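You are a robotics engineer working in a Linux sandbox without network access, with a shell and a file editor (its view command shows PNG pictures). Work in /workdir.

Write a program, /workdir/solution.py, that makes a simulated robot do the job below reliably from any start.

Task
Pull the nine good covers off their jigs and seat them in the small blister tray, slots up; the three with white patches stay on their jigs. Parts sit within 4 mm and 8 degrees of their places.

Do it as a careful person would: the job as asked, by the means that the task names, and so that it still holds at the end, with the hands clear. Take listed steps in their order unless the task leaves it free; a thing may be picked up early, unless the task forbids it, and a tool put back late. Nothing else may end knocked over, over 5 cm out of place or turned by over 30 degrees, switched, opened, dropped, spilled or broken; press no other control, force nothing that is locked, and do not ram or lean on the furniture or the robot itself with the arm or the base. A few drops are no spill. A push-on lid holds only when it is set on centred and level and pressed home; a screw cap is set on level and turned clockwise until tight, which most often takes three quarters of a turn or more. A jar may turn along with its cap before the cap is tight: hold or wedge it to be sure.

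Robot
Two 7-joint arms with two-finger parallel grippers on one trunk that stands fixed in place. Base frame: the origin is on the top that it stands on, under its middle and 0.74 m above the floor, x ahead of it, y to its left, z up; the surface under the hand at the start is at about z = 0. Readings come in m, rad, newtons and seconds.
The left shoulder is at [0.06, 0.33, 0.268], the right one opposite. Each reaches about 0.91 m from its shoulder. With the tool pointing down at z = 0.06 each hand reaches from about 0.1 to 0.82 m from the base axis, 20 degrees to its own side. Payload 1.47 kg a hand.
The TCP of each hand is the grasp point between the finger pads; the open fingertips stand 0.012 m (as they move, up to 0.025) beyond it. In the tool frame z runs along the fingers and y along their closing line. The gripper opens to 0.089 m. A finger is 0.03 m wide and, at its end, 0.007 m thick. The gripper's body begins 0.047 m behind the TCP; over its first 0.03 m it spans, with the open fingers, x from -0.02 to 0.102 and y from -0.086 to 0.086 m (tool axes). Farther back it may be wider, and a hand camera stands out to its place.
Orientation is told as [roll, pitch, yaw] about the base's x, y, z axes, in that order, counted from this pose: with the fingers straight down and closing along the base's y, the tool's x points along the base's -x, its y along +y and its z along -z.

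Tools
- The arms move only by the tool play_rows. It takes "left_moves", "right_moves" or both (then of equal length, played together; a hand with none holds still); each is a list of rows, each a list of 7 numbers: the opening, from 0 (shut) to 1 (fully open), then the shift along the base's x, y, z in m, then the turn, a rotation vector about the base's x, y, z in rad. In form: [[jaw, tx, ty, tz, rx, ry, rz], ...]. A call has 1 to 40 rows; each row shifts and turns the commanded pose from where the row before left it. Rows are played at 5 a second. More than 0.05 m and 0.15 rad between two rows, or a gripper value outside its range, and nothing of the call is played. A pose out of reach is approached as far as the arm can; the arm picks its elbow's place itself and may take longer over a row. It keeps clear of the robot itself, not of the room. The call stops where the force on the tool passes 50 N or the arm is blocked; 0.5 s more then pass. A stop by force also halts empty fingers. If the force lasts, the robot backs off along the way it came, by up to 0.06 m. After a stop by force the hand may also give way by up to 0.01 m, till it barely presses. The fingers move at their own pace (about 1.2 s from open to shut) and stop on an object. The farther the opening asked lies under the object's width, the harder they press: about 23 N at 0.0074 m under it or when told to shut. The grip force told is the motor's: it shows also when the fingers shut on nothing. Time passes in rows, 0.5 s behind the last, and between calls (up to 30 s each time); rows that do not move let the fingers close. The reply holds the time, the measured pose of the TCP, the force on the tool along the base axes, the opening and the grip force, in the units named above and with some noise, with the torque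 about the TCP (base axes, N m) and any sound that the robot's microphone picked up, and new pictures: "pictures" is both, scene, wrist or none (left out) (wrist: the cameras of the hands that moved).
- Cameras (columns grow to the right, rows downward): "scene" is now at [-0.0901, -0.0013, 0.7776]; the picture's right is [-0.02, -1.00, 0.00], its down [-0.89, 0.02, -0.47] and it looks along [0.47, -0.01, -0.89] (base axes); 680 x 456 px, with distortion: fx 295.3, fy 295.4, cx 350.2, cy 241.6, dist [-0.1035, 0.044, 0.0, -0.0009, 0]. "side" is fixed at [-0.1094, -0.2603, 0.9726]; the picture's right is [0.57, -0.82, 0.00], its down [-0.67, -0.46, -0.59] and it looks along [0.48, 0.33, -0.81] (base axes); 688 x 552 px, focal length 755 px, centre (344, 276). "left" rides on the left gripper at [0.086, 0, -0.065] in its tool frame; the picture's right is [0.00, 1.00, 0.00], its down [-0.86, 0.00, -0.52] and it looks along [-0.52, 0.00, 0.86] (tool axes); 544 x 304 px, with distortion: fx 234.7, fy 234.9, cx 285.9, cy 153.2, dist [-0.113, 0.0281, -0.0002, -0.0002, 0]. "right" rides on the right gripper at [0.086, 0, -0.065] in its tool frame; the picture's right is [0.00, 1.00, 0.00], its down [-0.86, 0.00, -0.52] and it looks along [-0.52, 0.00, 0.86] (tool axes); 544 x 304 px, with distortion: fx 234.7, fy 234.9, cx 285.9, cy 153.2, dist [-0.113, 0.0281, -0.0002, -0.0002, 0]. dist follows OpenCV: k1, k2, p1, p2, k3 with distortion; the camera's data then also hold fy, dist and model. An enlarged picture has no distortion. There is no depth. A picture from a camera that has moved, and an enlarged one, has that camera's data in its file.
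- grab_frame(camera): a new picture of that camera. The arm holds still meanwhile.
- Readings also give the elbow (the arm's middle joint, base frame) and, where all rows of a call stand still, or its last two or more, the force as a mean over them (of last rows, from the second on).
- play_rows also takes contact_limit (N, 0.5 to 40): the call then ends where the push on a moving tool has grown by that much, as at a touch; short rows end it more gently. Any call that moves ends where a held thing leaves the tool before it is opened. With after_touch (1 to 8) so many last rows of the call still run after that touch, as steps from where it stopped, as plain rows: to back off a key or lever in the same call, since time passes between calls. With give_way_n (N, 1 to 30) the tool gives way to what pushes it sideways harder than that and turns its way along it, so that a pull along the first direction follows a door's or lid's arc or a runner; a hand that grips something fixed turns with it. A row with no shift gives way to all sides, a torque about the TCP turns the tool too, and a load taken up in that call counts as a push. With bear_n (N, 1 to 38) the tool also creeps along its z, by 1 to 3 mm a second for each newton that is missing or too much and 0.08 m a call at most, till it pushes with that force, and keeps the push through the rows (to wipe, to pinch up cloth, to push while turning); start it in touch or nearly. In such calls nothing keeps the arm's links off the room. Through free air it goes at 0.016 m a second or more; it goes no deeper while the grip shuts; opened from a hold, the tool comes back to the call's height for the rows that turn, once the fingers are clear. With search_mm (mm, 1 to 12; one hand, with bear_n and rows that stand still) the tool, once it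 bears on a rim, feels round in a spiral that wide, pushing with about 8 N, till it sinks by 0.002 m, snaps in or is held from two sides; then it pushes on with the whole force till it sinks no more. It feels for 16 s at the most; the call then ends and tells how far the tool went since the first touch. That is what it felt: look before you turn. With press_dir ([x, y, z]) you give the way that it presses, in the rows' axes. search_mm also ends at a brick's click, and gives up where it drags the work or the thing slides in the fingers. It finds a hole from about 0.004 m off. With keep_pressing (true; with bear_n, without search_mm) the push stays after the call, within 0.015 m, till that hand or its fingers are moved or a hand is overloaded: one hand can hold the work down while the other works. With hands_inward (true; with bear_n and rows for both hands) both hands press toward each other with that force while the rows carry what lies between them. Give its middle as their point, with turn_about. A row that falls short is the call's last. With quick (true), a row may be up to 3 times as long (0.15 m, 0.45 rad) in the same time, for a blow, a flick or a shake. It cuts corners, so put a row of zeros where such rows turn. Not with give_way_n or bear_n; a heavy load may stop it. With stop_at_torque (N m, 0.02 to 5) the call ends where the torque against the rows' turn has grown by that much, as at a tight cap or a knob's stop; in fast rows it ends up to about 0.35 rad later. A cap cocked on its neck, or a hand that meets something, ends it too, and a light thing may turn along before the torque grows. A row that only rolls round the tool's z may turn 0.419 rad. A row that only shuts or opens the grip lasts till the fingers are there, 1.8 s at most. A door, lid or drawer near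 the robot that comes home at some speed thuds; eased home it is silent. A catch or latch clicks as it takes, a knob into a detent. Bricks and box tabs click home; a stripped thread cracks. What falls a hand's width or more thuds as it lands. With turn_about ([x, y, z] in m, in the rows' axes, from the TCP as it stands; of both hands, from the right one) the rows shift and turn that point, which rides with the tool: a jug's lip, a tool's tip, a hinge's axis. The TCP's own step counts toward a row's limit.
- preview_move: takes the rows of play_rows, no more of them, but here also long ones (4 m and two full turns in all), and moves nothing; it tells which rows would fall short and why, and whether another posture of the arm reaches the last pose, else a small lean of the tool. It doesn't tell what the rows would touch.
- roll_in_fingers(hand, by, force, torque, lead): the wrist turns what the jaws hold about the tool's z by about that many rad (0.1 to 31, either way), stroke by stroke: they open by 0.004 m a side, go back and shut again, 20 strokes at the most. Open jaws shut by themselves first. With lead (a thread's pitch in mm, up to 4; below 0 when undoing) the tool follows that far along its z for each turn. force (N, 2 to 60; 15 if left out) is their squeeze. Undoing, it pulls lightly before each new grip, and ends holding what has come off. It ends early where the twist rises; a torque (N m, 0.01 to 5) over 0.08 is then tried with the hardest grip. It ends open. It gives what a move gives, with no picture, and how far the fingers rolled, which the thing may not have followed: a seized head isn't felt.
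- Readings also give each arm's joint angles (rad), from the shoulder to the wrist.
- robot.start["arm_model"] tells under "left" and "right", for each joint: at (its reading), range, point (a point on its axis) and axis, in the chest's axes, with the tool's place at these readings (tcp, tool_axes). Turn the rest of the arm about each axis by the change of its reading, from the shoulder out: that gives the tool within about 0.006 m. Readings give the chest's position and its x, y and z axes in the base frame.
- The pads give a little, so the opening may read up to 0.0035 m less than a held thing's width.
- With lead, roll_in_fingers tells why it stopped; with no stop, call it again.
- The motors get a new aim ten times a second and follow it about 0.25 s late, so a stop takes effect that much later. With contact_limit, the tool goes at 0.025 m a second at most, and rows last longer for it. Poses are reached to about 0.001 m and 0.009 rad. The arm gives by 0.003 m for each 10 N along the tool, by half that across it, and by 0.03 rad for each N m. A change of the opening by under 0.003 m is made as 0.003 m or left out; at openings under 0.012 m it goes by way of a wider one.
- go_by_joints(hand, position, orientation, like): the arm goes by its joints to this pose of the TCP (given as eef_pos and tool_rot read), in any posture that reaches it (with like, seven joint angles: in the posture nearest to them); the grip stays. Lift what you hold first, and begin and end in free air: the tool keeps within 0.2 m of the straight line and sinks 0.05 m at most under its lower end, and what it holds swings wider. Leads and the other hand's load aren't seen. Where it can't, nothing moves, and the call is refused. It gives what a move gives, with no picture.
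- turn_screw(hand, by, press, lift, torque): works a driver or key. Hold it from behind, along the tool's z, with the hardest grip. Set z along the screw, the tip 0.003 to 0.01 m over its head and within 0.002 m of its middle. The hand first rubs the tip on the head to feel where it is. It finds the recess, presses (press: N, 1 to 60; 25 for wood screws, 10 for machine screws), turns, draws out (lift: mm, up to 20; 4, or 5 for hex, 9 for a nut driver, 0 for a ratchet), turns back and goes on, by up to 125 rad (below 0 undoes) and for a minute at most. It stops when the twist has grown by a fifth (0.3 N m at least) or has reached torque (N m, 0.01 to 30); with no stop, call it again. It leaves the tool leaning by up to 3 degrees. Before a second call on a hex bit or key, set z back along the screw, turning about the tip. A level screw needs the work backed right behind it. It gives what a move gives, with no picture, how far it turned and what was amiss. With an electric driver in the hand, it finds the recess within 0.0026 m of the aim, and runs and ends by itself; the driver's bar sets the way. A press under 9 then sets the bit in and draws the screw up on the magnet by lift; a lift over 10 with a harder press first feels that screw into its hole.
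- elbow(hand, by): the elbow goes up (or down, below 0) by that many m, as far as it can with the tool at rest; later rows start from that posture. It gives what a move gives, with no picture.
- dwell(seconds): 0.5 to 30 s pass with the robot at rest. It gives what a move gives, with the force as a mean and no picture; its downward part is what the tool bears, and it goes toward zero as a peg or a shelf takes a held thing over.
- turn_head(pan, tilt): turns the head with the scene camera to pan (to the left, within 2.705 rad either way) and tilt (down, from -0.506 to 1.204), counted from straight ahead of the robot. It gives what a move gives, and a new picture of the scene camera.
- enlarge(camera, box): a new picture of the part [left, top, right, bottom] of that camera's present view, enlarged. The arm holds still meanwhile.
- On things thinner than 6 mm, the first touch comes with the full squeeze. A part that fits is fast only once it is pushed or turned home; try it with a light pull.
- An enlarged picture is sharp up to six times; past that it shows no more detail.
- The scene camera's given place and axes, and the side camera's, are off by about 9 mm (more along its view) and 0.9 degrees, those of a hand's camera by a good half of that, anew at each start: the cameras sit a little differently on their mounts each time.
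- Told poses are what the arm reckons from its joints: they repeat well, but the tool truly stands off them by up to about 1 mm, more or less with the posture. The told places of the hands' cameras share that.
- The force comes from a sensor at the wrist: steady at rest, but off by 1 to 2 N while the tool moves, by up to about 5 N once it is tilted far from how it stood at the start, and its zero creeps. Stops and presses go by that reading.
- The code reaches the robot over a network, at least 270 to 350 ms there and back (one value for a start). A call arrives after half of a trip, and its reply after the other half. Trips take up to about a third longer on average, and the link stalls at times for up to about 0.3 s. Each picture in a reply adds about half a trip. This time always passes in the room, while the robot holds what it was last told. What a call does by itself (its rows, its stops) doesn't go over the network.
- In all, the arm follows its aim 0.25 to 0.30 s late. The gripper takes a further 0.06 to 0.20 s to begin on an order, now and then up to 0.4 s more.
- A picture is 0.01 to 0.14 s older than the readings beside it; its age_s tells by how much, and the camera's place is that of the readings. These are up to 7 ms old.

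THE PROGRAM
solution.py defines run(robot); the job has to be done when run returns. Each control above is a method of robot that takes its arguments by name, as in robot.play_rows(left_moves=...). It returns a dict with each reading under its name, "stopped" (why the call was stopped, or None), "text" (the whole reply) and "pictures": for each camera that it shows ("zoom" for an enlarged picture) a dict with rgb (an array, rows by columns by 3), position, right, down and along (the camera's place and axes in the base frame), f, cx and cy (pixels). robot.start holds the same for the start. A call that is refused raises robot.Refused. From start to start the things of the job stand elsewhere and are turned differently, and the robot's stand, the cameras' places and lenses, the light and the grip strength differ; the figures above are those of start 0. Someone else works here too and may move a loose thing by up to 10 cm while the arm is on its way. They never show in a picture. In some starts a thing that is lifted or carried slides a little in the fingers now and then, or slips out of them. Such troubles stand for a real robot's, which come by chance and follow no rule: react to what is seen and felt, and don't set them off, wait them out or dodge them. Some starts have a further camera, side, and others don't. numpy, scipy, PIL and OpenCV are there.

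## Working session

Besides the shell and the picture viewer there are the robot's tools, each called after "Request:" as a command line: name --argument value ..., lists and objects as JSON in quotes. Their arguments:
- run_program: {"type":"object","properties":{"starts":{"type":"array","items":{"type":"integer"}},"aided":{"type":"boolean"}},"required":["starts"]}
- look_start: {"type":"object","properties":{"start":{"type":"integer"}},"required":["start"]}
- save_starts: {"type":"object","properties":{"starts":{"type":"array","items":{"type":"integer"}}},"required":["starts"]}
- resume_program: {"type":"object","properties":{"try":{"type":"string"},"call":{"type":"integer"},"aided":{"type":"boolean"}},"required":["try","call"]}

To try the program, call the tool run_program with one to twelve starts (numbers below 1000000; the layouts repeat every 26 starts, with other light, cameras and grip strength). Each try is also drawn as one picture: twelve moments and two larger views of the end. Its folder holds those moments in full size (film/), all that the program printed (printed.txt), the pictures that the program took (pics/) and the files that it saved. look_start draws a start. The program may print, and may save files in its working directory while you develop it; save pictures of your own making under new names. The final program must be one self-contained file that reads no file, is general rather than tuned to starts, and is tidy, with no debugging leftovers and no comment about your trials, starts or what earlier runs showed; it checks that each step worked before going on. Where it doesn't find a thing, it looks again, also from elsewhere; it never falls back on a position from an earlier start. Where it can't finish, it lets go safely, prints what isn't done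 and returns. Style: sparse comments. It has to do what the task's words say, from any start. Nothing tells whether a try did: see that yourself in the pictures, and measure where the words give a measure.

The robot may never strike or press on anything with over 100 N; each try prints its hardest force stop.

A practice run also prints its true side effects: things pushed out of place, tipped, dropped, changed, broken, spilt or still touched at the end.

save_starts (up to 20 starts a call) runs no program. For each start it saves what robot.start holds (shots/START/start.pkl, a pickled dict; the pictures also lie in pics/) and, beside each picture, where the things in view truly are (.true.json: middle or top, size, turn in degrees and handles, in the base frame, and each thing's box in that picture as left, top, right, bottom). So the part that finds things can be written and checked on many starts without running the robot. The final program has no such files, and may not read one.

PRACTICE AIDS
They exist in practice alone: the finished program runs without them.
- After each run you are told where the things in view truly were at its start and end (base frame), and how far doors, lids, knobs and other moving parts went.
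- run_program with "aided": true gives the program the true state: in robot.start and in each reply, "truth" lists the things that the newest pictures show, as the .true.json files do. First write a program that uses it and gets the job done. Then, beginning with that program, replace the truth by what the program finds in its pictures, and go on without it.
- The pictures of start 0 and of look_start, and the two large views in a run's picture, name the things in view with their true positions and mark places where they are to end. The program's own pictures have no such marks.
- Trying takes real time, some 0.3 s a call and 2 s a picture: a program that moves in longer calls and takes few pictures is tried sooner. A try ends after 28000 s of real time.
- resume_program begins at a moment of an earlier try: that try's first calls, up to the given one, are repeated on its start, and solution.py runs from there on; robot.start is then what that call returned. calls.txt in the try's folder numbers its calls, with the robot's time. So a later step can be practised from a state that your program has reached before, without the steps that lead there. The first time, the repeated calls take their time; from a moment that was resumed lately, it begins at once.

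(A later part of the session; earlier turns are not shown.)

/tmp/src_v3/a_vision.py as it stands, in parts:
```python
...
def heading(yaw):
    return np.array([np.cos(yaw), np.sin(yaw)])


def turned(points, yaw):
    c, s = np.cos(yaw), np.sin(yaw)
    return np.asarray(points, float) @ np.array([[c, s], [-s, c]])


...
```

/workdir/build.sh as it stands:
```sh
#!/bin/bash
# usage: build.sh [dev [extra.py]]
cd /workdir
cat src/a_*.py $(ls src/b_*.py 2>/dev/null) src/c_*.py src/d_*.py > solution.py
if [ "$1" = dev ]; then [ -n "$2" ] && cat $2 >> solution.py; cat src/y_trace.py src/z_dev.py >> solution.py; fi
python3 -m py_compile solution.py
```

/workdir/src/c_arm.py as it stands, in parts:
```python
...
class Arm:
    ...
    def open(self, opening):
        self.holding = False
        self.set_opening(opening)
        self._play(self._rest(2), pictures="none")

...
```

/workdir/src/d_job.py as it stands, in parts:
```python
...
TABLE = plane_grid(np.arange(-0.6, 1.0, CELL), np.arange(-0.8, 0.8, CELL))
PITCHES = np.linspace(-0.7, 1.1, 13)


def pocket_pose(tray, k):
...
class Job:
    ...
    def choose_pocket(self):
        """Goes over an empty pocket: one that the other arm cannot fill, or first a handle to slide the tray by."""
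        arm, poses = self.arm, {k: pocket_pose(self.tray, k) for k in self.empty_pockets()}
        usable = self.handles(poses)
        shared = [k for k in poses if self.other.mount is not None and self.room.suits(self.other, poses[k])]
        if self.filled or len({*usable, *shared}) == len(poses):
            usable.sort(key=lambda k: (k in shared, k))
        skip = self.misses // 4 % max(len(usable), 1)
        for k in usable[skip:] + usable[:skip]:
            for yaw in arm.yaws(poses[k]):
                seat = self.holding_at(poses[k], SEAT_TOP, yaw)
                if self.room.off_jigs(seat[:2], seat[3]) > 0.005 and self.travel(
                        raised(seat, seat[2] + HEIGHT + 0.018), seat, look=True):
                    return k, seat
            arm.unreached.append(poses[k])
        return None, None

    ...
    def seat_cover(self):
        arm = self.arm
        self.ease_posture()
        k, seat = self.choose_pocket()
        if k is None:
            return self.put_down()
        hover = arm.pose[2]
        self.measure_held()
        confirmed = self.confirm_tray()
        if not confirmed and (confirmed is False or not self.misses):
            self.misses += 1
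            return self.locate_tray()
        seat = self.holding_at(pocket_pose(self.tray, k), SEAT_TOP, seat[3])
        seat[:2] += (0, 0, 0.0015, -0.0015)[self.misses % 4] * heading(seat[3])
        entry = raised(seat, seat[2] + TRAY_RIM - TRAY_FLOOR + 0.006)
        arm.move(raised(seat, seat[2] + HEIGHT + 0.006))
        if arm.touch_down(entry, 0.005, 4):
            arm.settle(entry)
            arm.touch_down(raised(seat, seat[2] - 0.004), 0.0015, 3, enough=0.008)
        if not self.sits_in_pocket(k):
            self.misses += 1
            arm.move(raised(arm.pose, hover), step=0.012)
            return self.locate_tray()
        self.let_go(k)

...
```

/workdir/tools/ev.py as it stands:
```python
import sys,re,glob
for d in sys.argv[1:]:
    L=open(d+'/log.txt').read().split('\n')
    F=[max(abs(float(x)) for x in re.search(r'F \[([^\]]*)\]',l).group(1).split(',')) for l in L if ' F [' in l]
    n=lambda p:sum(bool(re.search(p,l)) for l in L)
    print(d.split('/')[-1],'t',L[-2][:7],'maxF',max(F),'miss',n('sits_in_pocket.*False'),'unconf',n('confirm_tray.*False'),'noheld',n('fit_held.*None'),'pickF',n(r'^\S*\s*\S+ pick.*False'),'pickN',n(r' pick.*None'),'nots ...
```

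Request:
run_program --starts '[100,101,102,103,104,105,106,107]' --aided false

```text
start 100: the program ran to its end; ended at 299 s after 179 calls; force stops 0; side effects: none; picture: runs/017_start100/film.png
truly, at the start (base frame, m): small blister tray middle [0.232, 0.068, 0.008], turned -80.0 degrees; good cover middle [0.38, 0.27, 0.124], turned -76.0 degrees; good cover middle [0.38, 0.094, 0.124], turned -85.0 degrees; good cover middle [0.38, 0.006, 0.124], turned -59.0 degrees; good cover middle [0.38, -0.17, 0.124], turned -117.0 degrees; good cover middle [0.46, 0.27, 0.124], turned -108.0 degrees; good cover middle [0.46, 0.182, 0.124], turned -82.0 degrees; good cover middle [0.46, 0.094, 0.124], turned -64.0 degrees; good cover middle [0.46, -0.082, 0.124], turned -120.0 degrees; good cover middle [0.46, -0.17, 0.124], turned -73.0 degrees; patchy cover middle [0.38, -0.082, 0.124], turned -99.0 degrees; trial jig middle [0.38, -0.082, 0.086], turned -99.0 degrees; patchy cover middle [0.38, 0.182, 0.124], turned -112.0 degrees; trial jig middle [0.38, -0.17, 0.086], turned -117.0 degrees; trial jig middle [0.46, -0.082, 0.086], turned -120.0 degrees; trial jig middle [0.38, 0.182, 0.086], turned -112.0 degrees
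truly, at the end (base frame, m): small blister tray middle [0.221, 0.044, 0.008], turned -80.0 degrees; good cover middle [0.194, -0.043, 0.02], turned -80.0 degrees; good cover middle [0.223, 0.044, 0.02], turned -80.0 degrees; good cover middle [0.277, -0.029, 0.02], turned -81.0 degrees; good cover middle [0.25, 0.131, 0.02], turned -81.0 degrees; good cover middle [0.166, 0.117, 0.02], turned -80.0 degrees; good cover middle [0.208, 0.123, 0.02], turned -81.0 degrees; good cover middle [0.263, 0.051, 0.02], turned -80.0 degrees; good cover middle [0.236, -0.036, 0.02], turned -80.0 degrees; good cover middle [0.18, 0.037, 0.02], turned -80.0 degrees; patchy cover middle [0.46, 0.006, 0.124], turned -96.0 degrees; trial jig middle [0.38, 0.094, 0.086], turned -85.0 degrees; trial jig middle [0.38, 0.006, 0.086], turned -59.0 degrees; trial jig middle [0.46, 0.094, 0.086], turned -64.0 degrees; trial jig middle [0.46, 0.006, 0.086], turned -96.0 degrees; patchy cover middle [0.38, 0.182, 0.124], turned -112.0 degrees
Done: all 9 good covers are seated in the tray

start 101: the program ran to its end; ended at 342 s after 195 calls; force stops 0; side effects: none; picture: runs/017_start101/film.png
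truly, at the start (base frame, m): small blister tray middle [0.237, -0.147, 0.008], turned 90.0 degrees; good cover middle [0.33, 0.17, 0.124], turned -76.0 degrees; good cover middle [0.33, -0.006, 0.124], turned -85.0 degrees; good cover middle [0.33, -0.094, 0.124], turned -59.0 degrees; good cover middle [0.33, -0.27, 0.124], turned -117.0 degrees; good cover middle [0.41, 0.17, 0.124], turned -108.0 degrees; good cover middle [0.41, 0.082, 0.124], turned -82.0 degrees; good cover middle [0.41, -0.006, 0.124], turned -64.0 degrees; good cover middle [0.41, -0.182, 0.124], turned -120.0 degrees; good cover middle [0.41, -0.27, 0.124], turned -73.0 degrees; trial jig middle [0.41, -0.006, 0.086], turned -64.0 degrees; trial jig middle [0.33, -0.27, 0.086], turned -117.0 degrees; patchy cover middle [0.41, -0.094, 0.124], turned -96.0 degrees; trial jig middle [0.41, -0.27, 0.086], turned -73.0 degrees; trial jig middle [0.33, -0.006, 0.086], turned -85.0 degrees; patchy cover middle [0.33, 0.082, 0.124], turned -112.0 degrees
truly, at the end (base frame, m): small blister tray middle [0.238, -0.146, 0.008], turned 90.0 degrees; good cover middle [0.28, -0.064, 0.02], turned -89.0 degrees; good cover middle [0.28, -0.226, 0.02], turned -90.0 degrees; good cover middle [0.239, -0.145, 0.02], turned -90.0 degrees; good cover middle [0.196, -0.226, 0.02], turned -90.0 degrees; good cover middle [0.197, -0.145, 0.02], turned -90.0 degrees; good cover middle [0.238, -0.227, 0.02], turned -90.0 degrees; good cover middle [0.281, -0.145, 0.02], turned -90.0 degrees; good cover middle [0.238, -0.064, 0.02], turned -90.0 degrees; good cover middle [0.197, -0.065, 0.02], turned -90.0 degrees; patchy cover middle [0.41, -0.094, 0.124], turned -96.0 degrees; trial jig middle [0.33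, -0.006, 0.086], turned -85.0 degrees; trial jig middle [0.41, -0.006, 0.086], turned -64.0 degrees; trial jig middle [0.33, -0.094, 0.086], turned -59.0 degrees; trial jig middle [0.41, -0.094, 0.086], turned -96.0 degrees; patchy cover middle [0.33, 0.082, 0.124], turned -112.0 degrees
Done: all 9 good covers are seated in the tray

start 102: the program ran to its end; ended at 286 s after 164 calls; force stops 0; side effects: none; picture: runs/017_start102/film.png
truly, at the start (base frame, m): small blister tray middle [0.228, 0.004, 0.008], turned 86.0 degrees; good cover middle [0.38, 0.27, 0.124], turned -76.0 degrees; good cover middle [0.38, 0.094, 0.124], turned -85.0 degrees; good cover middle [0.38, 0.006, 0.124], turned -59.0 degrees; good cover middle [0.38, -0.17, 0.124], turned -117.0 degrees; good cover middle [0.46, 0.27, 0.124], turned -108.0 degrees; good cover middle [0.46, 0.182, 0.124], turned -82.0 degrees; good cover middle [0.46, 0.094, 0.124], turned -64.0 degrees; good cover middle [0.46, -0.082, 0.124], turned -120.0 degrees; good cover middle [0.46, -0.17, 0.124], turned -73.0 degrees; patchy cover middle [0.38, 0.182, 0.124], turned -112.0 degrees; trial jig middle [0.38, 0.182, 0.086], turned -112.0 degrees; trial jig middle [0.38, -0.17, 0.086], turned -117.0 degrees; patchy cover middle [0.38, -0.082, 0.124], turned -99.0 degrees; trial jig middle [0.38, 0.27, 0.086], turned -76.0 degrees; trial jig middle [0.38, 0.094, 0.086], turned -85.0 degrees
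truly, at the end (base frame, m): small blister tray middle [0.229, 0.001, 0.008], turned 86.0 degrees; good cover middle [0.186, 0.003, 0.02], turned -94.0 degrees; good cover middle [0.272, -0.003, 0.02], turned -94.0 degrees; good cover middle [0.265, -0.084, 0.02], turned -94.0 degrees; good cover middle [0.278, 0.079, 0.02], turned -94.0 degrees; good cover middle [0.194, 0.084, 0.02], turned -94.0 degrees; good cover middle [0.181, -0.077, 0.02], turned -94.0 degrees; good cover middle [0.229, 0.0, 0.02], turned -94.0 degrees; good cover middle [0.224, -0.081, 0.02], turned -94.0 degrees; good cover middle [0.236, 0.081, 0.02], turned -94.0 degrees; patchy cover middle [0.46, 0.006, 0.124], turned -96.0 degrees; trial jig middle [0.38, 0.006, 0.086], turned -59.0 degrees; trial jig middle [0.38, 0.094, 0.086], turned -85.0 degrees; trial jig middle [0.46, 0.094, 0.086], turned -64.0 degrees; trial jig middle [0.46, 0.006, 0.086], turned -96.0 degrees; patchy cover middle [0.38, 0.182, 0.124], turned -112.0 degrees
Done: all 9 good covers are seated in the tray

start 103: the program ran to its end; ended at 328 s after 198 calls; force stops 0; side effects: none; picture: runs/017_start103/film.png
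truly, at the start (base frame, m): small blister tray middle [0.192, 0.171, 0.008], turned -105.0 degrees; good cover middle [0.389, 0.134, 0.124], turned -121.0 degrees; good cover middle [0.264, 0.01, 0.124], turned -130.0 degrees; good cover middle [0.202, -0.052, 0.124], turned -104.0 degrees; good cover middle [0.078, -0.177, 0.124], turned -162.0 degrees; good cover middle [0.445, 0.078, 0.124], turned -153.0 degrees; good cover middle [0.383, 0.015, 0.124], turned -127.0 degrees; good cover middle [0.321, -0.047, 0.124], turned -109.0 degrees; good cover middle [0.197, -0.171, 0.124], turned -165.0 degrees; good cover middle [0.134, -0.233, 0.124], turned -118.0 degrees; patchy cover middle [0.259, -0.109, 0.124], turned -141.0 degrees; trial jig middle [0.259, -0.109, 0.086], turned -141.0 degrees; trial jig middle [0.321, -0.047, 0.086], turned -109.0 degrees; trial jig middle [0.389, 0.134, 0.086], turned -121.0 degrees; trial jig middle [0.197, -0.171, 0.086], turned -165.0 degrees; patchy cover middle [0.327, 0.072, 0.124], turned -157.0 degrees
truly, at the end (base frame, m): small blister tray middle [0.194, 0.173, 0.008], turned -104.0 degrees; good cover middle [0.216, 0.085, 0.02], turned -104.0 degrees; good cover middle [0.194, 0.173, 0.02], turned -103.0 degrees; good cover middle [0.236, 0.162, 0.02], turned -104.0 degrees; good cover middle [0.154, 0.185, 0.02], turned -104.0 degrees; good cover middle [0.215, 0.252, 0.02], turned -104.0 degrees; good cover middle [0.256, 0.242, 0.02], turned -104.0 degrees; good cover middle [0.175, 0.096, 0.02], turned -104.0 degrees; good cover middle [0.134, 0.106, 0.02], turned -105.0 degrees; good cover middle [0.174, 0.262, 0.02], turned -105.0 degrees; patchy cover middle [0.259, -0.109, 0.124], turned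 -141.0 degrees; trial jig middle [0.264, 0.01, 0.086], turned -130.0 degrees; trial jig middle [0.202, -0.052, 0.086], turned -104.0 degrees; trial jig middle [0.321, -0.047, 0.086], turned -109.0 degrees; trial jig middle [0.259, -0.109, 0.086], turned -141.0 degrees; patchy cover middle [0.327, 0.072, 0.124], turned -157.0 degrees
Done: all 9 good covers are seated in the tray

start 104: the program ran to its end; ended at 300 s after 170 calls; force stops 0; side effects: none; picture: runs/017_start104/film.png
truly, at the start (base frame, m): small blister tray middle [0.187, 0.053, 0.008], turned -80.0 degrees; good cover middle [0.38, 0.27, 0.124], turned -76.0 degrees; good cover middle [0.38, 0.094, 0.124], turned -85.0 degrees; good cover middle [0.38, 0.006, 0.124], turned -59.0 degrees; good cover middle [0.38, -0.17, 0.124], turned -117.0 degrees; good cover middle [0.46, 0.27, 0.124], turned -108.0 degrees; good cover middle [0.46, 0.182, 0.124], turned -82.0 degrees; good cover middle [0.46, 0.094, 0.124], turned -64.0 degrees; good cover middle [0.46, -0.082, 0.124], turned -120.0 degrees; good cover middle [0.46, -0.17, 0.124], turned -73.0 degrees; patchy cover middle [0.38, 0.182, 0.124], turned -112.0 degrees; trial jig middle [0.38, 0.27, 0.086], turned -76.0 degrees; trial jig middle [0.38, 0.182, 0.086], turned -112.0 degrees; trial jig middle [0.46, 0.27, 0.086], turned -108.0 degrees; trial jig middle [0.46, 0.182, 0.086], turned -82.0 degrees; trial jig middle [0.38, 0.094, 0.086], turned -85.0 degrees
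truly, at the end (base frame, m): small blister tray middle [0.188, 0.032, 0.008], turned -81.0 degrees; good cover middle [0.176, 0.112, 0.02], turned -81.0 degrees; good cover middle [0.189, 0.031, 0.02], turned -81.0 degrees; good cover middle [0.244, -0.042, 0.02], turned -81.0 degrees; good cover middle [0.217, 0.12, 0.02], turned -81.0 degrees; good cover middle [0.134, 0.104, 0.02], turned -81.0 degrees; good cover middle [0.16, -0.056, 0.02], turned -81.0 degrees; good cover middle [0.229, 0.038, 0.02], turned -81.0 degrees; good cover middle [0.202, -0.048, 0.02], turned -81.0 degrees; good cover middle [0.147, 0.025, 0.02], turned -81.0 degrees; patchy cover middle [0.46, 0.006, 0.124], turned -96.0 degrees; trial jig middle [0.38, 0.094, 0.086], turned -85.0 degrees; trial jig middle [0.46, 0.094, 0.086], turned -64.0 degrees; trial jig middle [0.38, 0.006, 0.086], turned -59.0 degrees; trial jig middle [0.46, 0.006, 0.086], turned -96.0 degrees; patchy cover middle [0.38, 0.182, 0.124], turned -112.0 degrees
Done: all 9 good covers are seated in the tray

start 105: the program ran to its end; ended at 352 s after 208 calls; force stops 0; side effects: none; picture: runs/017_start105/film.png
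truly, at the start (base frame, m): small blister tray middle [0.216, 0.071, 0.008], turned -72.0 degrees; good cover middle [0.38, 0.27, 0.124], turned -76.0 degrees; good cover middle [0.38, 0.094, 0.124], turned -85.0 degrees; good cover middle [0.38, 0.006, 0.124], turned -59.0 degrees; good cover middle [0.38, -0.17, 0.124], turned -117.0 degrees; good cover middle [0.46, 0.27, 0.124], turned -108.0 degrees; good cover middle [0.46, 0.182, 0.124], turned -82.0 degrees; good cover middle [0.46, 0.094, 0.124], turned -64.0 degrees; good cover middle [0.46, -0.082, 0.124], turned -120.0 degrees; good cover middle [0.46, -0.17, 0.124], turned -73.0 degrees; trial jig middle [0.46, -0.17, 0.086], turned -73.0 degrees; trial jig middle [0.38, -0.17, 0.086], turned -117.0 degrees; patchy cover middle [0.38, -0.082, 0.124], turned -99.0 degrees; trial jig middle [0.46, -0.082, 0.086], turned -120.0 degrees; trial jig middle [0.38, -0.082, 0.086], turned -99.0 degrees; patchy cover middle [0.38, 0.182, 0.124], turned -112.0 degrees
truly, at the end (base frame, m): small blister tray middle [0.214, 0.068, 0.008], turned -73.0 degrees; good cover middle [0.196, -0.021, 0.02], turned -73.0 degrees; good cover middle [0.215, 0.069, 0.02], turned -73.0 degrees; good cover middle [0.278, 0.002, 0.02], turned -74.0 degrees; good cover middle [0.232, 0.157, 0.02], turned -74.0 degrees; good cover middle [0.15, 0.134, 0.02], turned -73.0 degrees; good cover middle [0.192, 0.145, 0.02], turned -73.0 degrees; good cover middle [0.255, 0.079, 0.02], turned -74.0 degrees; good cover middle [0.238, -0.01, 0.02], turned -74.0 degrees; good cover middle [0.173, 0.055, 0.02], turned -73.0 degrees; patchy cover middle [0.46, 0.006, 0.124], turned -96.0 degrees; trial jig middle [0.38, 0.094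, 0.086], turned -85.0 degrees; trial jig middle [0.46, 0.094, 0.086], turned -64.0 degrees; trial jig middle [0.38, 0.006, 0.086], turned -59.0 degrees; trial jig middle [0.46, 0.006, 0.086], turned -96.0 degrees; patchy cover middle [0.38, 0.182, 0.124], turned -112.0 degrees
Done: all 9 good covers are seated in the tray

start 106: the program ran to its end; ended at 370 s after 228 calls; force stops 0; side effects: none; picture: runs/017_start106/film.png
truly, at the start (base frame, m): small blister tray middle [0.265, -0.026, 0.008], turned 94.0 degrees; good cover middle [0.38, 0.27, 0.124], turned -76.0 degrees; good cover middle [0.38, 0.094, 0.124], turned -85.0 degrees; good cover middle [0.38, 0.006, 0.124], turned -59.0 degrees; good cover middle [0.38, -0.17, 0.124], turned -117.0 degrees; good cover middle [0.46, 0.27, 0.124], turned -108.0 degrees; good cover middle [0.46, 0.182, 0.124], turned -82.0 degrees; good cover middle [0.46, 0.094, 0.124], turned -64.0 degrees; good cover middle [0.46, -0.082, 0.124], turned -120.0 degrees; good cover middle [0.46, -0.17, 0.124], turned -73.0 degrees; trial jig middle [0.38, -0.17, 0.086], turned -117.0 degrees; trial jig middle [0.46, -0.17, 0.086], turned -73.0 degrees; patchy cover middle [0.38, 0.182, 0.124], turned -112.0 degrees; trial jig middle [0.38, 0.182, 0.086], turned -112.0 degrees; patchy cover middle [0.38, -0.082, 0.124], turned -99.0 degrees; trial jig middle [0.38, 0.094, 0.086], turned -85.0 degrees
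truly, at the end (base frame, m): small blister tray middle [0.265, -0.029, 0.008], turned 94.0 degrees; good cover middle [0.224, -0.033, 0.02], turned -86.0 degrees; good cover middle [0.313, -0.108, 0.02], turned -87.0 degrees; good cover middle [0.267, -0.03, 0.02], turned -86.0 degrees; good cover middle [0.308, -0.027, 0.02], turned -86.0 degrees; good cover middle [0.217, 0.048, 0.02], turned -85.0 degrees; good cover middle [0.229, -0.114, 0.02], turned -86.0 degrees; good cover middle [0.272, -0.11, 0.02], turned -86.0 degrees; good cover middle [0.302, 0.054, 0.02], turned -86.0 degrees; good cover middle [0.259, 0.051, 0.02], turned -85.0 degrees; patchy cover middle [0.46, 0.006, 0.124], turned -96.0 degrees; trial jig middle [0.38, 0.094, 0.086], turned -85.0 degrees; trial jig middle [0.38, 0.006, 0.086], turned -59.0 degrees; trial jig middle [0.46, 0.094, 0.086], turned -64.0 degrees; trial jig middle [0.46, 0.006, 0.086], turned -96.0 degrees; patchy cover middle [0.38, 0.182, 0.124], turned -112.0 degrees
Done: all 9 good covers are seated in the tray

start 107: the program ran to its end; ended at 342 s after 189 calls; force stops 0; side effects: none; picture: runs/017_start107/film.png
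truly, at the start (base frame, m): small blister tray middle [0.23, 0.117, 0.008], turned 61.0 degrees; good cover middle [0.38, 0.27, 0.124], turned -76.0 degrees; good cover middle [0.38, 0.094, 0.124], turned -85.0 degrees; good cover middle [0.38, 0.006, 0.124], turned -59.0 degrees; good cover middle [0.38, -0.17, 0.124], turned -117.0 degrees; good cover middle [0.46, 0.27, 0.124], turned -108.0 degrees; good cover middle [0.46, 0.182, 0.124], turned -82.0 degrees; good cover middle [0.46, 0.094, 0.124], turned -64.0 degrees; good cover middle [0.46, -0.082, 0.124], turned -120.0 degrees; good cover middle [0.46, -0.17, 0.124], turned -73.0 degrees; patchy cover middle [0.38, 0.182, 0.124], turned -112.0 degrees; trial jig middle [0.38, 0.182, 0.086], turned -112.0 degrees; trial jig middle [0.38, 0.27, 0.086], turned -76.0 degrees; trial jig middle [0.46, 0.182, 0.086], turned -82.0 degrees; trial jig middle [0.46, 0.27, 0.086], turned -108.0 degrees; trial jig middle [0.38, 0.094, 0.086], turned -85.0 degrees
truly, at the end (base frame, m): small blister tray middle [0.23, 0.116, 0.008], turned 60.0 degrees; good cover middle [0.308, 0.164, 0.02], turned -120.0 degrees; good cover middle [0.23, 0.117, 0.02], turned -120.0 degrees; good cover middle [0.225, 0.024, 0.02], turned -121.0 degrees; good cover middle [0.271, 0.185, 0.02], turned -121.0 degrees; good cover middle [0.193, 0.138, 0.02], turned -120.0 degrees; good cover middle [0.189, 0.046, 0.02], turned -121.0 degrees; good cover middle [0.266, 0.094, 0.02], turned -121.0 degrees; good cover middle [0.154, 0.068, 0.02], turned -120.0 degrees; good cover middle [0.235, 0.208, 0.02], turned -120.0 degrees; patchy cover middle [0.46, 0.006, 0.124], turned -96.0 degrees; trial jig middle [0.38, 0.006, 0.086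], turned -59.0 degrees; trial jig middle [0.38, 0.094, 0.086], turned -85.0 degrees; trial jig middle [0.46, 0.006, 0.086], turned -96.0 degrees; trial jig middle [0.46, 0.094, 0.086], turned -64.0 degrees; patchy cover middle [0.38, -0.082, 0.124], turned -99.0 degrees
Done: all 9 good covers are seated in the tray
```

```bash
cd /workdir && python3 tools/ev.py runs/017*; cp -r src /tmp/src_v4
```

```text
017_start100 t   298.5 maxF 1.6 miss 0 unconf 0 noheld 0 pickF 0 pickN 0 notseated 2 slide 1 prevfail 0 raised 0 thud 0 | 
017_start101 t   342.3 maxF 3.8 miss 0 unconf 0 noheld 0 pickF 0 pickN 0 notseated 4 slide 2 prevfail 0 raised 0 thud 0 | 
017_start102 t   286.2 maxF 2.2 miss 0 unconf 0 noheld 0 pickF 0 pickN 0 notseated 2 slide 0 prevfail 0 raised 0 thud 0 | 
017_start103 t   327.9 maxF 2.2 miss 0 unconf 0 noheld 0 pickF 0 pickN 0 notseated 4 slide 2 prevfail 0 raised 0 thud 0 | 
017_start104 t   299.3 maxF 1.7 miss 0 unconf 0 noheld 0 pickF 0 pickN 0 notseated 2 slide 1 prevfail 0 raised 0 thud 0 | 
017_start105 t   352.1 maxF 1.9 miss 0 unconf 0 noheld 0 pickF 0 pickN 0 notseated 12 slide 2 prevfail 0 raised 0 thud 0 | 
017_start106 t   369.5 maxF 1.8 miss 3 unconf 0 noheld 0 pickF 0 pickN 0 notseated 10 slide 2 prevfail 0 raised 0 thud 0 | 
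017_start107 t   341.4 maxF 1.4 miss 0 unconf 0 noheld 0 pickF 0 pickN 0 notseated 4 slide 2 prevfail 0 raised 0 thud 0 | 
```

View /workdir/runs/017_start103/film.png

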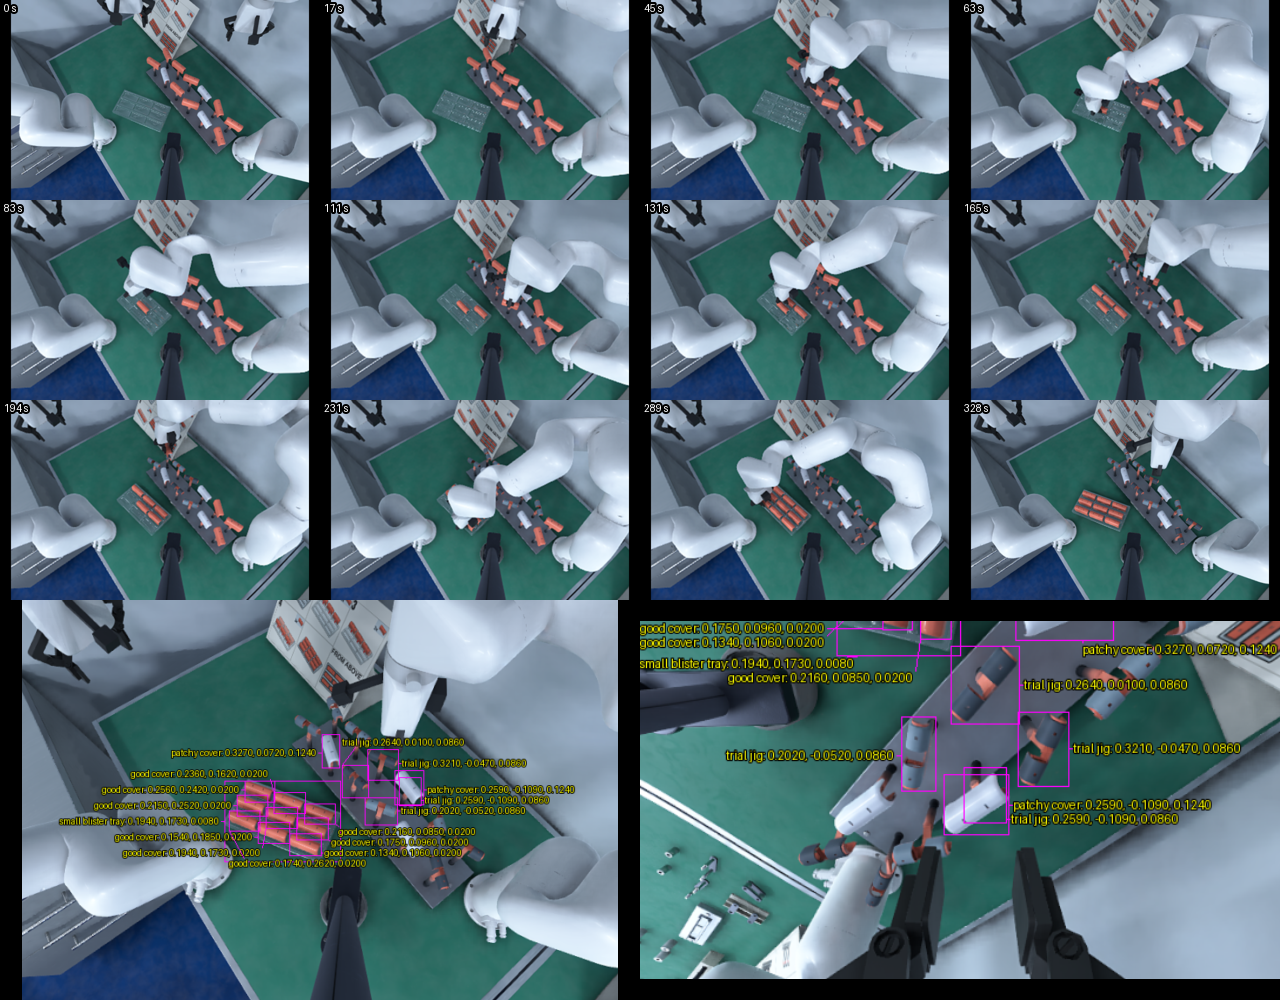

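```bash
cd /workdir && grep -v "^ *[0-9.]* *#" runs/017_start106/log.txt | grep -n -B6 -A3 "sits_in_pocket.*False" | cut -c1-200 | head -70; echo; grep -v "^ *[0-9.]* *#" runs/017_start105/log.txt | grep  "is_seated.*False\|check_pocket\|inspect" | cut -c1-160
```

```text
43-  120.5 is_seated(View, [ 0.225  -0.0284  1.6422], 1) -> True
44-  120.5 seat_cover() -> None
45-  129.2 pick([ 0.4601 -0.0817  1.0457], 0.1384) -> True
46-  135.0 choose_pocket() -> (2, [ 0.2608  0.0553  0.0406  1.6422 -0.    ])
47-  135.0 fit_tray(View, [ 0.225  -0.0284  1.6422], 0.0040) -> ([ 0.2249 -0.0285  1.639 ], [0.048 0.212])
48-  135.0 confirm_tray() -> True
49:  141.6 sits_in_pocket(2) -> False
50-  146.5 fit_tray(View, [ 0.225  -0.0284  1.6406]) -> ([ 0.2251 -0.029   1.6422], [0.119 0.404])
51-  146.5 seat_cover() -> View
52-  149.5 choose_pocket() -> (2, [ 0.2609  0.0548  0.0406  1.6422 -0.    ])
53-  149.5 fit_tray(View, [ 0.2251 -0.029   1.6422], 0.0040) -> ([ 0.2246 -0.0286  1.6406], [0.049 0.207])
54-  149.5 confirm_tray() -> True
55:  156.0 sits_in_pocket(2) -> False
56-  160.8 fit_tray(View, [ 0.2247 -0.029   1.6414]) -> ([ 0.2253 -0.029   1.6398], [0.119 0.402])
57-  160.8 seat_cover() -> View
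58-  163.8 choose_pocket() -> (2, [ 0.2614  0.0547  0.0406  1.6398 -0.    ])
--
92-  255.7 is_seated(View, [ 0.2252 -0.0298  1.6414], 6) -> True
93-  255.7 seat_cover() -> None
94-  266.8 pick([0.3795 0.2706 1.8158], 0.1384) -> True
95-  273.4 choose_pocket() -> (7, [ 0.1836 -0.0328  0.0394  1.6414 -0.    ])
96-  273.4 fit_tray(View, [ 0.2252 -0.0298  1.6414], 0.0040) -> ([ 0.2253 -0.0298  1.6414], [0.    0.095])
97-  273.4 confirm_tray() -> True
98:  280.1 sits_in_pocket(7) -> False
99-  285.0 fit_tray(View, [ 0.2253 -0.0298  1.6414]) -> ([ 0.2256 -0.0299  1.6414], [0.119 0.399])
100-  285.0 seat_cover() -> View
101-  287.9 choose_pocket() -> (7, [ 0.184  -0.0328  0.0394  1.6414 -0.    ])

   75.0 is_seated(View, [0.2154 0.041  1.8661], 4) -> False
   77.2 is_seated(View, [0.2154 0.041  1.8661], 4) -> False
   83.3 check_pocket(4) -> True
   83.3 inspect() -> None
  315.5 is_seated(View, [0.2136 0.0669 1.859 ], 2) -> False
  317.7 check_pocket(2) -> True
  317.7 is_seated(View, [0.2136 0.0669 1.859 ], 4) -> False
  319.9 check_pocket(4) -> True
  319.9 is_seated(View, [0.2136 0.0669 1.859 ], 5) -> False
  322.1 is_seated(View, [0.2136 0.0669 1.859 ], 5) -> False
  328.1 check_pocket(5) -> True
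  328.1 is_seated(View, [0.2136 0.0669 1.859 ], 8) -> False
  331.1 check_pocket(8) -> True
  331.1 inspect() -> None
  333.3 is_seated(View, [0.2135 0.067  1.8558], 2) -> False
  335.5 check_pocket(2) -> True
  335.5 is_seated(View, [0.2135 0.067  1.8558], 4) -> False
  337.7 check_pocket(4) -> True
  337.7 is_seated(View, [0.2135 0.067  1.8558], 5) -> False
  339.9 is_seated(View, [0.2135 0.067  1.8558], 5) -> False
  345.8 check_pocket(5) -> True
  345.8 is_seated(View, [0.2135 0.067  1.8558], 8) -> False
  348.9 check_pocket(8) -> True
  348.9 inspect() -> None
```

```bash
cd /workdir && awk '$1>=129 && $1<=175' runs/017_start106/log.txt | cut -c1-175; echo; awk '$1>=273 && $1<=297' runs/017_start106/log.txt | cut -c1-175
```

```text
  129.2   #79 l 2 [0.4607, -0.0805, 0.144] [0.0, -0.004, 1.045] F [1.3, -0.9, 0.7] op 0.0245 J [1.01, 0.44, -0.25, 1.72, 0.12, 1.0, -1.38]  
  129.2 pick([ 0.4601 -0.0817  1.0457], 0.1384) -> True
  131.2   #80 l 6 [0.4601, -0.0802, 0.1781] [0.002, -0.004, 1.044] F [0.0, 0.2, 0.5] op 0.0245 J [1.01, 0.4, -0.24, 1.68, 0.1, 1.08, -1.37]   heard: pop
  135.0   #82 l 13 [0.2604, 0.0555, 0.0886] [0.002, 0.003, 1.635] F [0.0, 0.4, 0.4] op 0.0245 J [1.11, -0.19, -0.18, 2.69, -0.05, 0.63, -0.53] PIC 
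  135.0 choose_pocket() -> (2, [ 0.2608  0.0553  0.0406  1.6422 -0.    ])
  135.0 fit_tray(View, [ 0.225  -0.0284  1.6422], 0.0040) -> ([ 0.2249 -0.0285  1.639 ], [0.048 0.212])
  135.0 confirm_tray() -> True
  136.2   #83 l 1 [0.2612, 0.0551, 0.0779] [-0.003, 0.002, 1.646] F [-0.8, -0.1, 0.6] op 0.0245 J [1.11, -0.15, -0.17, 2.7, -0.05, 0.59, -0.52]  
  138.1   #84 l 5 [0.2614, 0.0552, 0.0573] [0.0, 0.0, 1.639] F [-0.6, 0.0, 0.1] op 0.0245 J [1.11, -0.08, -0.18, 2.71, -0.03, 0.52, -0.54]  
  140.1   #85 l 14 [0.2614, 0.0546, 0.0508] [0.0, 0.0, 1.64] F [0.0, 0.4, 1.5] op 0.0245 J [1.11, -0.06, -0.17, 2.71, -0.02, 0.49, -0.55]  STOP stopped in row 6 (left hand): t
  141.6   #86 l 10 [0.2616, 0.0543, 0.0508] [0.0, 0.0, 1.64] F [0.0, 0.2, 0.8] op 0.0245 J [1.11, -0.06, -0.17, 2.71, -0.02, 0.49, -0.55]  STOP stopped in row 3 (left hand): t
  141.6   #87 grab_frame {camera=left}
  141.6 sits_in_pocket(2) -> False
  143.7   #88 l 4 [0.2608, 0.0554, 0.0885] [-0.002, 0.0, 1.64] F [0.2, 0.2, 0.4] op 0.0245 J [1.09, -0.18, -0.16, 2.69, -0.05, 0.63, -0.52]  
  146.5   #90 l 8 [0.2256, -0.0283, 0.2054] [0.0, 0.349, 1.639] F [0.0, 0.1, 0.0] op 0.0245 J [1.19, -0.44, -0.1, 2.64, 0.16, 0.62, -0.53] PIC 
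  146.5 fit_tray(View, [ 0.225  -0.0284  1.6406]) -> ([ 0.2251 -0.029   1.6422], [0.119 0.404])
  146.5 seat_cover() -> View
  149.5   #92 l 8 [0.2607, 0.055, 0.0885] [0.004, 0.002, 1.641] F [0.0, -0.1, 0.7] op 0.0245 J [1.08, -0.18, -0.14, 2.69, -0.04, 0.63, -0.54] PIC 
  149.5 choose_pocket() -> (2, [ 0.2609  0.0548  0.0406  1.6422 -0.    ])
  149.5 fit_tray(View, [ 0.2251 -0.029   1.6422], 0.0040) -> ([ 0.2246 -0.0286  1.6406], [0.049 0.207])
  149.5 confirm_tray() -> True
  150.8   #93 l 1 [0.2612, 0.0546, 0.0781] [-0.005, -0.005, 1.643] F [-0.3, 0.0, 0.3] op 0.0245 J [1.07, -0.15, -0.14, 2.69, -0.05, 0.6, -0.52]  
  152.7   #94 l 5 [0.2604, 0.054, 0.0577] [0.004, 0.003, 1.64] F [-0.1, 0.6, 0.4] op 0.0245 J [1.08, -0.08, -0.14, 2.71, -0.01, 0.52, -0.55]  
  154.8   #95 l 15 [0.2604, 0.0547, 0.0507] [0.004, 0.003, 1.64] F [-0.3, 0.3, 0.9] op 0.0245 J [1.08, -0.06, -0.14, 2.71, -0.01, 0.49, -0.56]  STOP stopped in row 7 (left han
  156.0   #96 l 10 [0.2606, 0.0543, 0.051] [-0.005, 0.002, 1.639] F [-0.1, 0.1, 1.1] op 0.0245 J [1.08, -0.06, -0.13, 2.71, -0.02, 0.48, -0.54]  STOP stopped in row 2 (left ha
  156.0   #97 grab_frame {camera=left}
  156.0 sits_in_pocket(2) -> False
  158.1   #98 l 4 [0.2603, 0.055, 0.0884] [0.002, -0.003, 1.64] F [0.2, 0.5, 0.7] op 0.0245 J [1.06, -0.18, -0.13, 2.69, -0.04, 0.64, -0.53]  
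  160.8   #100 l 8 [0.225, -0.0287, 0.2048] [-0.003, 0.354, 1.641] F [0.2, 0.4, 0.4] op 0.0245 J [1.16, -0.44, -0.07, 2.65, 0.18, 0.61, -0.54] PIC 
  160.8 fit_tray(View, [ 0.2247 -0.029   1.6414]) -> ([ 0.2253 -0.029   1.6398], [0.119 0.402])
  160.8 seat_cover() -> View
  163.8   #102 l 8 [0.2608, 0.0542, 0.0895] [0.0, 0.0, 1.644] F [-0.1, -0.2, 0.7] op 0.0245 J [1.04, -0.18, -0.11, 2.68, -0.03, 0.64, -0.53] PIC 
  163.8 choose_pocket() -> (2, [ 0.2614  0.0547  0.0406  1.6398 -0.    ])
  163.8 fit_tray(View, [ 0.2253 -0.029   1.6398], 0.0040) -> ([ 0.2248 -0.0292  1.6382], [0.062 0.207])
  163.8 confirm_tray() -> True
  165.1   #103 l 1 [0.261, 0.0561, 0.0779] [0.0, 0.0, 1.644] F [-0.2, -0.2, 0.6] op 0.0245 J [1.04, -0.15, -0.11, 2.7, -0.03, 0.59, -0.54]  
  167.0   #104 l 5 [0.2611, 0.056, 0.0567] [0.0, 0.0, 1.635] F [-0.2, 0.1, 0.3] op 0.0245 J [1.04, -0.08, -0.11, 2.71, -0.02, 0.51, -0.56]  
  170.7   #105 l 14 [0.2616, 0.0554, 0.0403] [0.0, 0.0, 1.635] F [-0.2, 0.0, 0.8] op 0.0245 J [1.04, -0.02, -0.11, 2.71, -0.0, 0.45, -0.56]  STOP stopped in row 14 (left hand)
  170.7   #106 grab_frame {camera=left}
  170.7 sits_in_pocket(2) -> True
  172.8   #107 l 2 [0.2616, 0.0555, 0.0402] [0.0, 0.0, 1.635] F [-0.2, 0.1, 0.3] op 0.0337 J [1.04, -0.02, -0.11, 2.71, -0.0, 0.45, -0.56]  
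  174.2   #108 l 3 [0.2614, 0.056, 0.0602] [0.0, 0.0, 1.635] F [-0.2, 0.3, 0.8] op 0.0337 J [1.04, -0.09, -0.1, 2.71, -0.02, 0.52, -0.56]  

  273.4   #163 l 17 [0.1843, -0.0329, 0.0878] [0.0, 0.0, 1.647] F [-0.1, -0.3, 0.7] op 0.0245 J [1.09, -0.04, 0.16, 2.54, 0.01, 0.64, -0.26] PIC 
  273.4 choose_pocket() -> (7, [ 0.1836 -0.0328  0.0394  1.6414 -0.    ])
  273.4 fit_tray(View, [ 0.2252 -0.0298  1.6414], 0.0040) -> ([ 0.2253 -0.0298  1.6414], [0.    0.095])
  273.4 confirm_tray() -> True
  274.6   #164 l 1 [0.1833, -0.0332, 0.0765] [0.0, 0.0, 1.639] F [-0.6, -0.5, 0.4] op 0.0245 J [1.09, -0.01, 0.16, 2.55, 0.0, 0.6, -0.26]  
  276.5   #165 l 5 [0.1834, -0.0327, 0.0564] [0.0, 0.0, 1.639] F [0.1, 0.2, 0.7] op 0.0245 J [1.08, 0.04, 0.16, 2.56, -0.01, 0.53, -0.25]  
  278.8   #166 l 15 [0.1837, -0.0328, 0.0495] [0.0, 0.0, 1.639] F [-0.2, 0.2, 1.0] op 0.0245 J [1.08, 0.07, 0.16, 2.56, -0.02, 0.51, -0.24]  STOP stopped in row 7 (left hand):
  280.1   #167 l 10 [0.1838, -0.0332, 0.0495] [0.0, 0.002, 1.639] F [-0.4, 0.0, 1.8] op 0.0245 J [1.08, 0.07, 0.16, 2.56, -0.02, 0.51, -0.24]  STOP stopped in row 3 (left hand
  280.1   #168 grab_frame {camera=left}
  280.1 sits_in_pocket(7) -> False
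  282.2   #169 l 4 [0.1835, -0.0326, 0.0878] [0.0, 0.0, 1.641] F [-0.6, 0.2, 0.2] op 0.0245 J [1.07, -0.04, 0.17, 2.54, 0.01, 0.64, -0.27]  
  285.0   #171 l 8 [0.2258, -0.0298, 0.2047] [-0.002, 0.353, 1.639] F [0.0, -0.2, 0.1] op 0.0245 J [1.08, -0.43, 0.01, 2.64, 0.24, 0.62, -0.59] PIC 
  285.0 fit_tray(View, [ 0.2253 -0.0298  1.6414]) -> ([ 0.2256 -0.0299  1.6414], [0.119 0.399])
  285.0 seat_cover() -> View
  287.9   #173 l 8 [0.184, -0.0329, 0.0881] [0.0, -0.004, 1.644] F [-0.1, 0.1, 0.2] op 0.0245 J [1.03, -0.04, 0.22, 2.54, 0.01, 0.65, -0.26] PIC 
  287.9 choose_pocket() -> (7, [ 0.184  -0.0328  0.0394  1.6414 -0.    ])
  287.9 fit_tray(View, [ 0.2256 -0.0299  1.6414], 0.0040) -> ([ 0.2252 -0.0299  1.6398], [0.    0.096])
  287.9 confirm_tray() -> True
  289.2   #174 l 1 [0.183, -0.0329, 0.0774] [0.0, -0.002, 1.644] F [-0.2, 0.2, 0.4] op 0.0245 J [1.03, -0.01, 0.22, 2.55, 0.0, 0.61, -0.26]  
  291.0   #175 l 5 [0.1839, -0.033, 0.0556] [0.0, 0.003, 1.637] F [-0.3, -0.4, 0.3] op 0.0245 J [1.02, 0.05, 0.22, 2.56, -0.02, 0.53, -0.25]  
  294.6   #176 l 14 [0.1839, -0.0329, 0.04] [0.0, 0.003, 1.637] F [-0.3, -0.1, 1.0] op 0.0245 J [1.02, 0.1, 0.22, 2.57, -0.04, 0.48, -0.23]  STOP stopped in row 14 (left hand)
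  294.6   #177 grab_frame {camera=left}
  294.6 sits_in_pocket(7) -> True
  296.8   #178 l 2 [0.1839, -0.0328, 0.04] [0.0, 0.003, 1.637] F [-0.5, -0.4, 0.6] op 0.0337 J [1.02, 0.1, 0.22, 2.57, -0.04, 0.48, -0.23]  
```

```bash
cd /workdir && python3 - <<'EOF'
p='src/d_job.py'; s=open(p).read()
def rep(a,b):
    global s
    assert s.count(a)==1,(s.count(a),a)
    s=s.replace(a,b)
rep('''PITCHES = np.linspace(-0.7, 1.1, 13)
''','''PITCHES = np.linspace(-0.7, 1.1, 13)
NUDGES = 0.0015 * np.array([(0, 0), (0, 0), (1, 0), (-1, 0), (0, 1), (0, -1), (2, 0), (-2, 0)])
''')
rep("skip = self.misses // 4 % max(len(usable), 1)","skip = self.misses // len(NUDGES) % max(len(usable), 1)")
rep("seat[:2] += (0, 0, 0.0015, -0.0015)[self.misses % 4] * heading(seat[3])","seat[:2] += turned(NUDGES[self.misses % len(NUDGES)], seat[3])")
open(p,'w').write(s)
EOF
./build.sh dev
```

```text
(no output)
```

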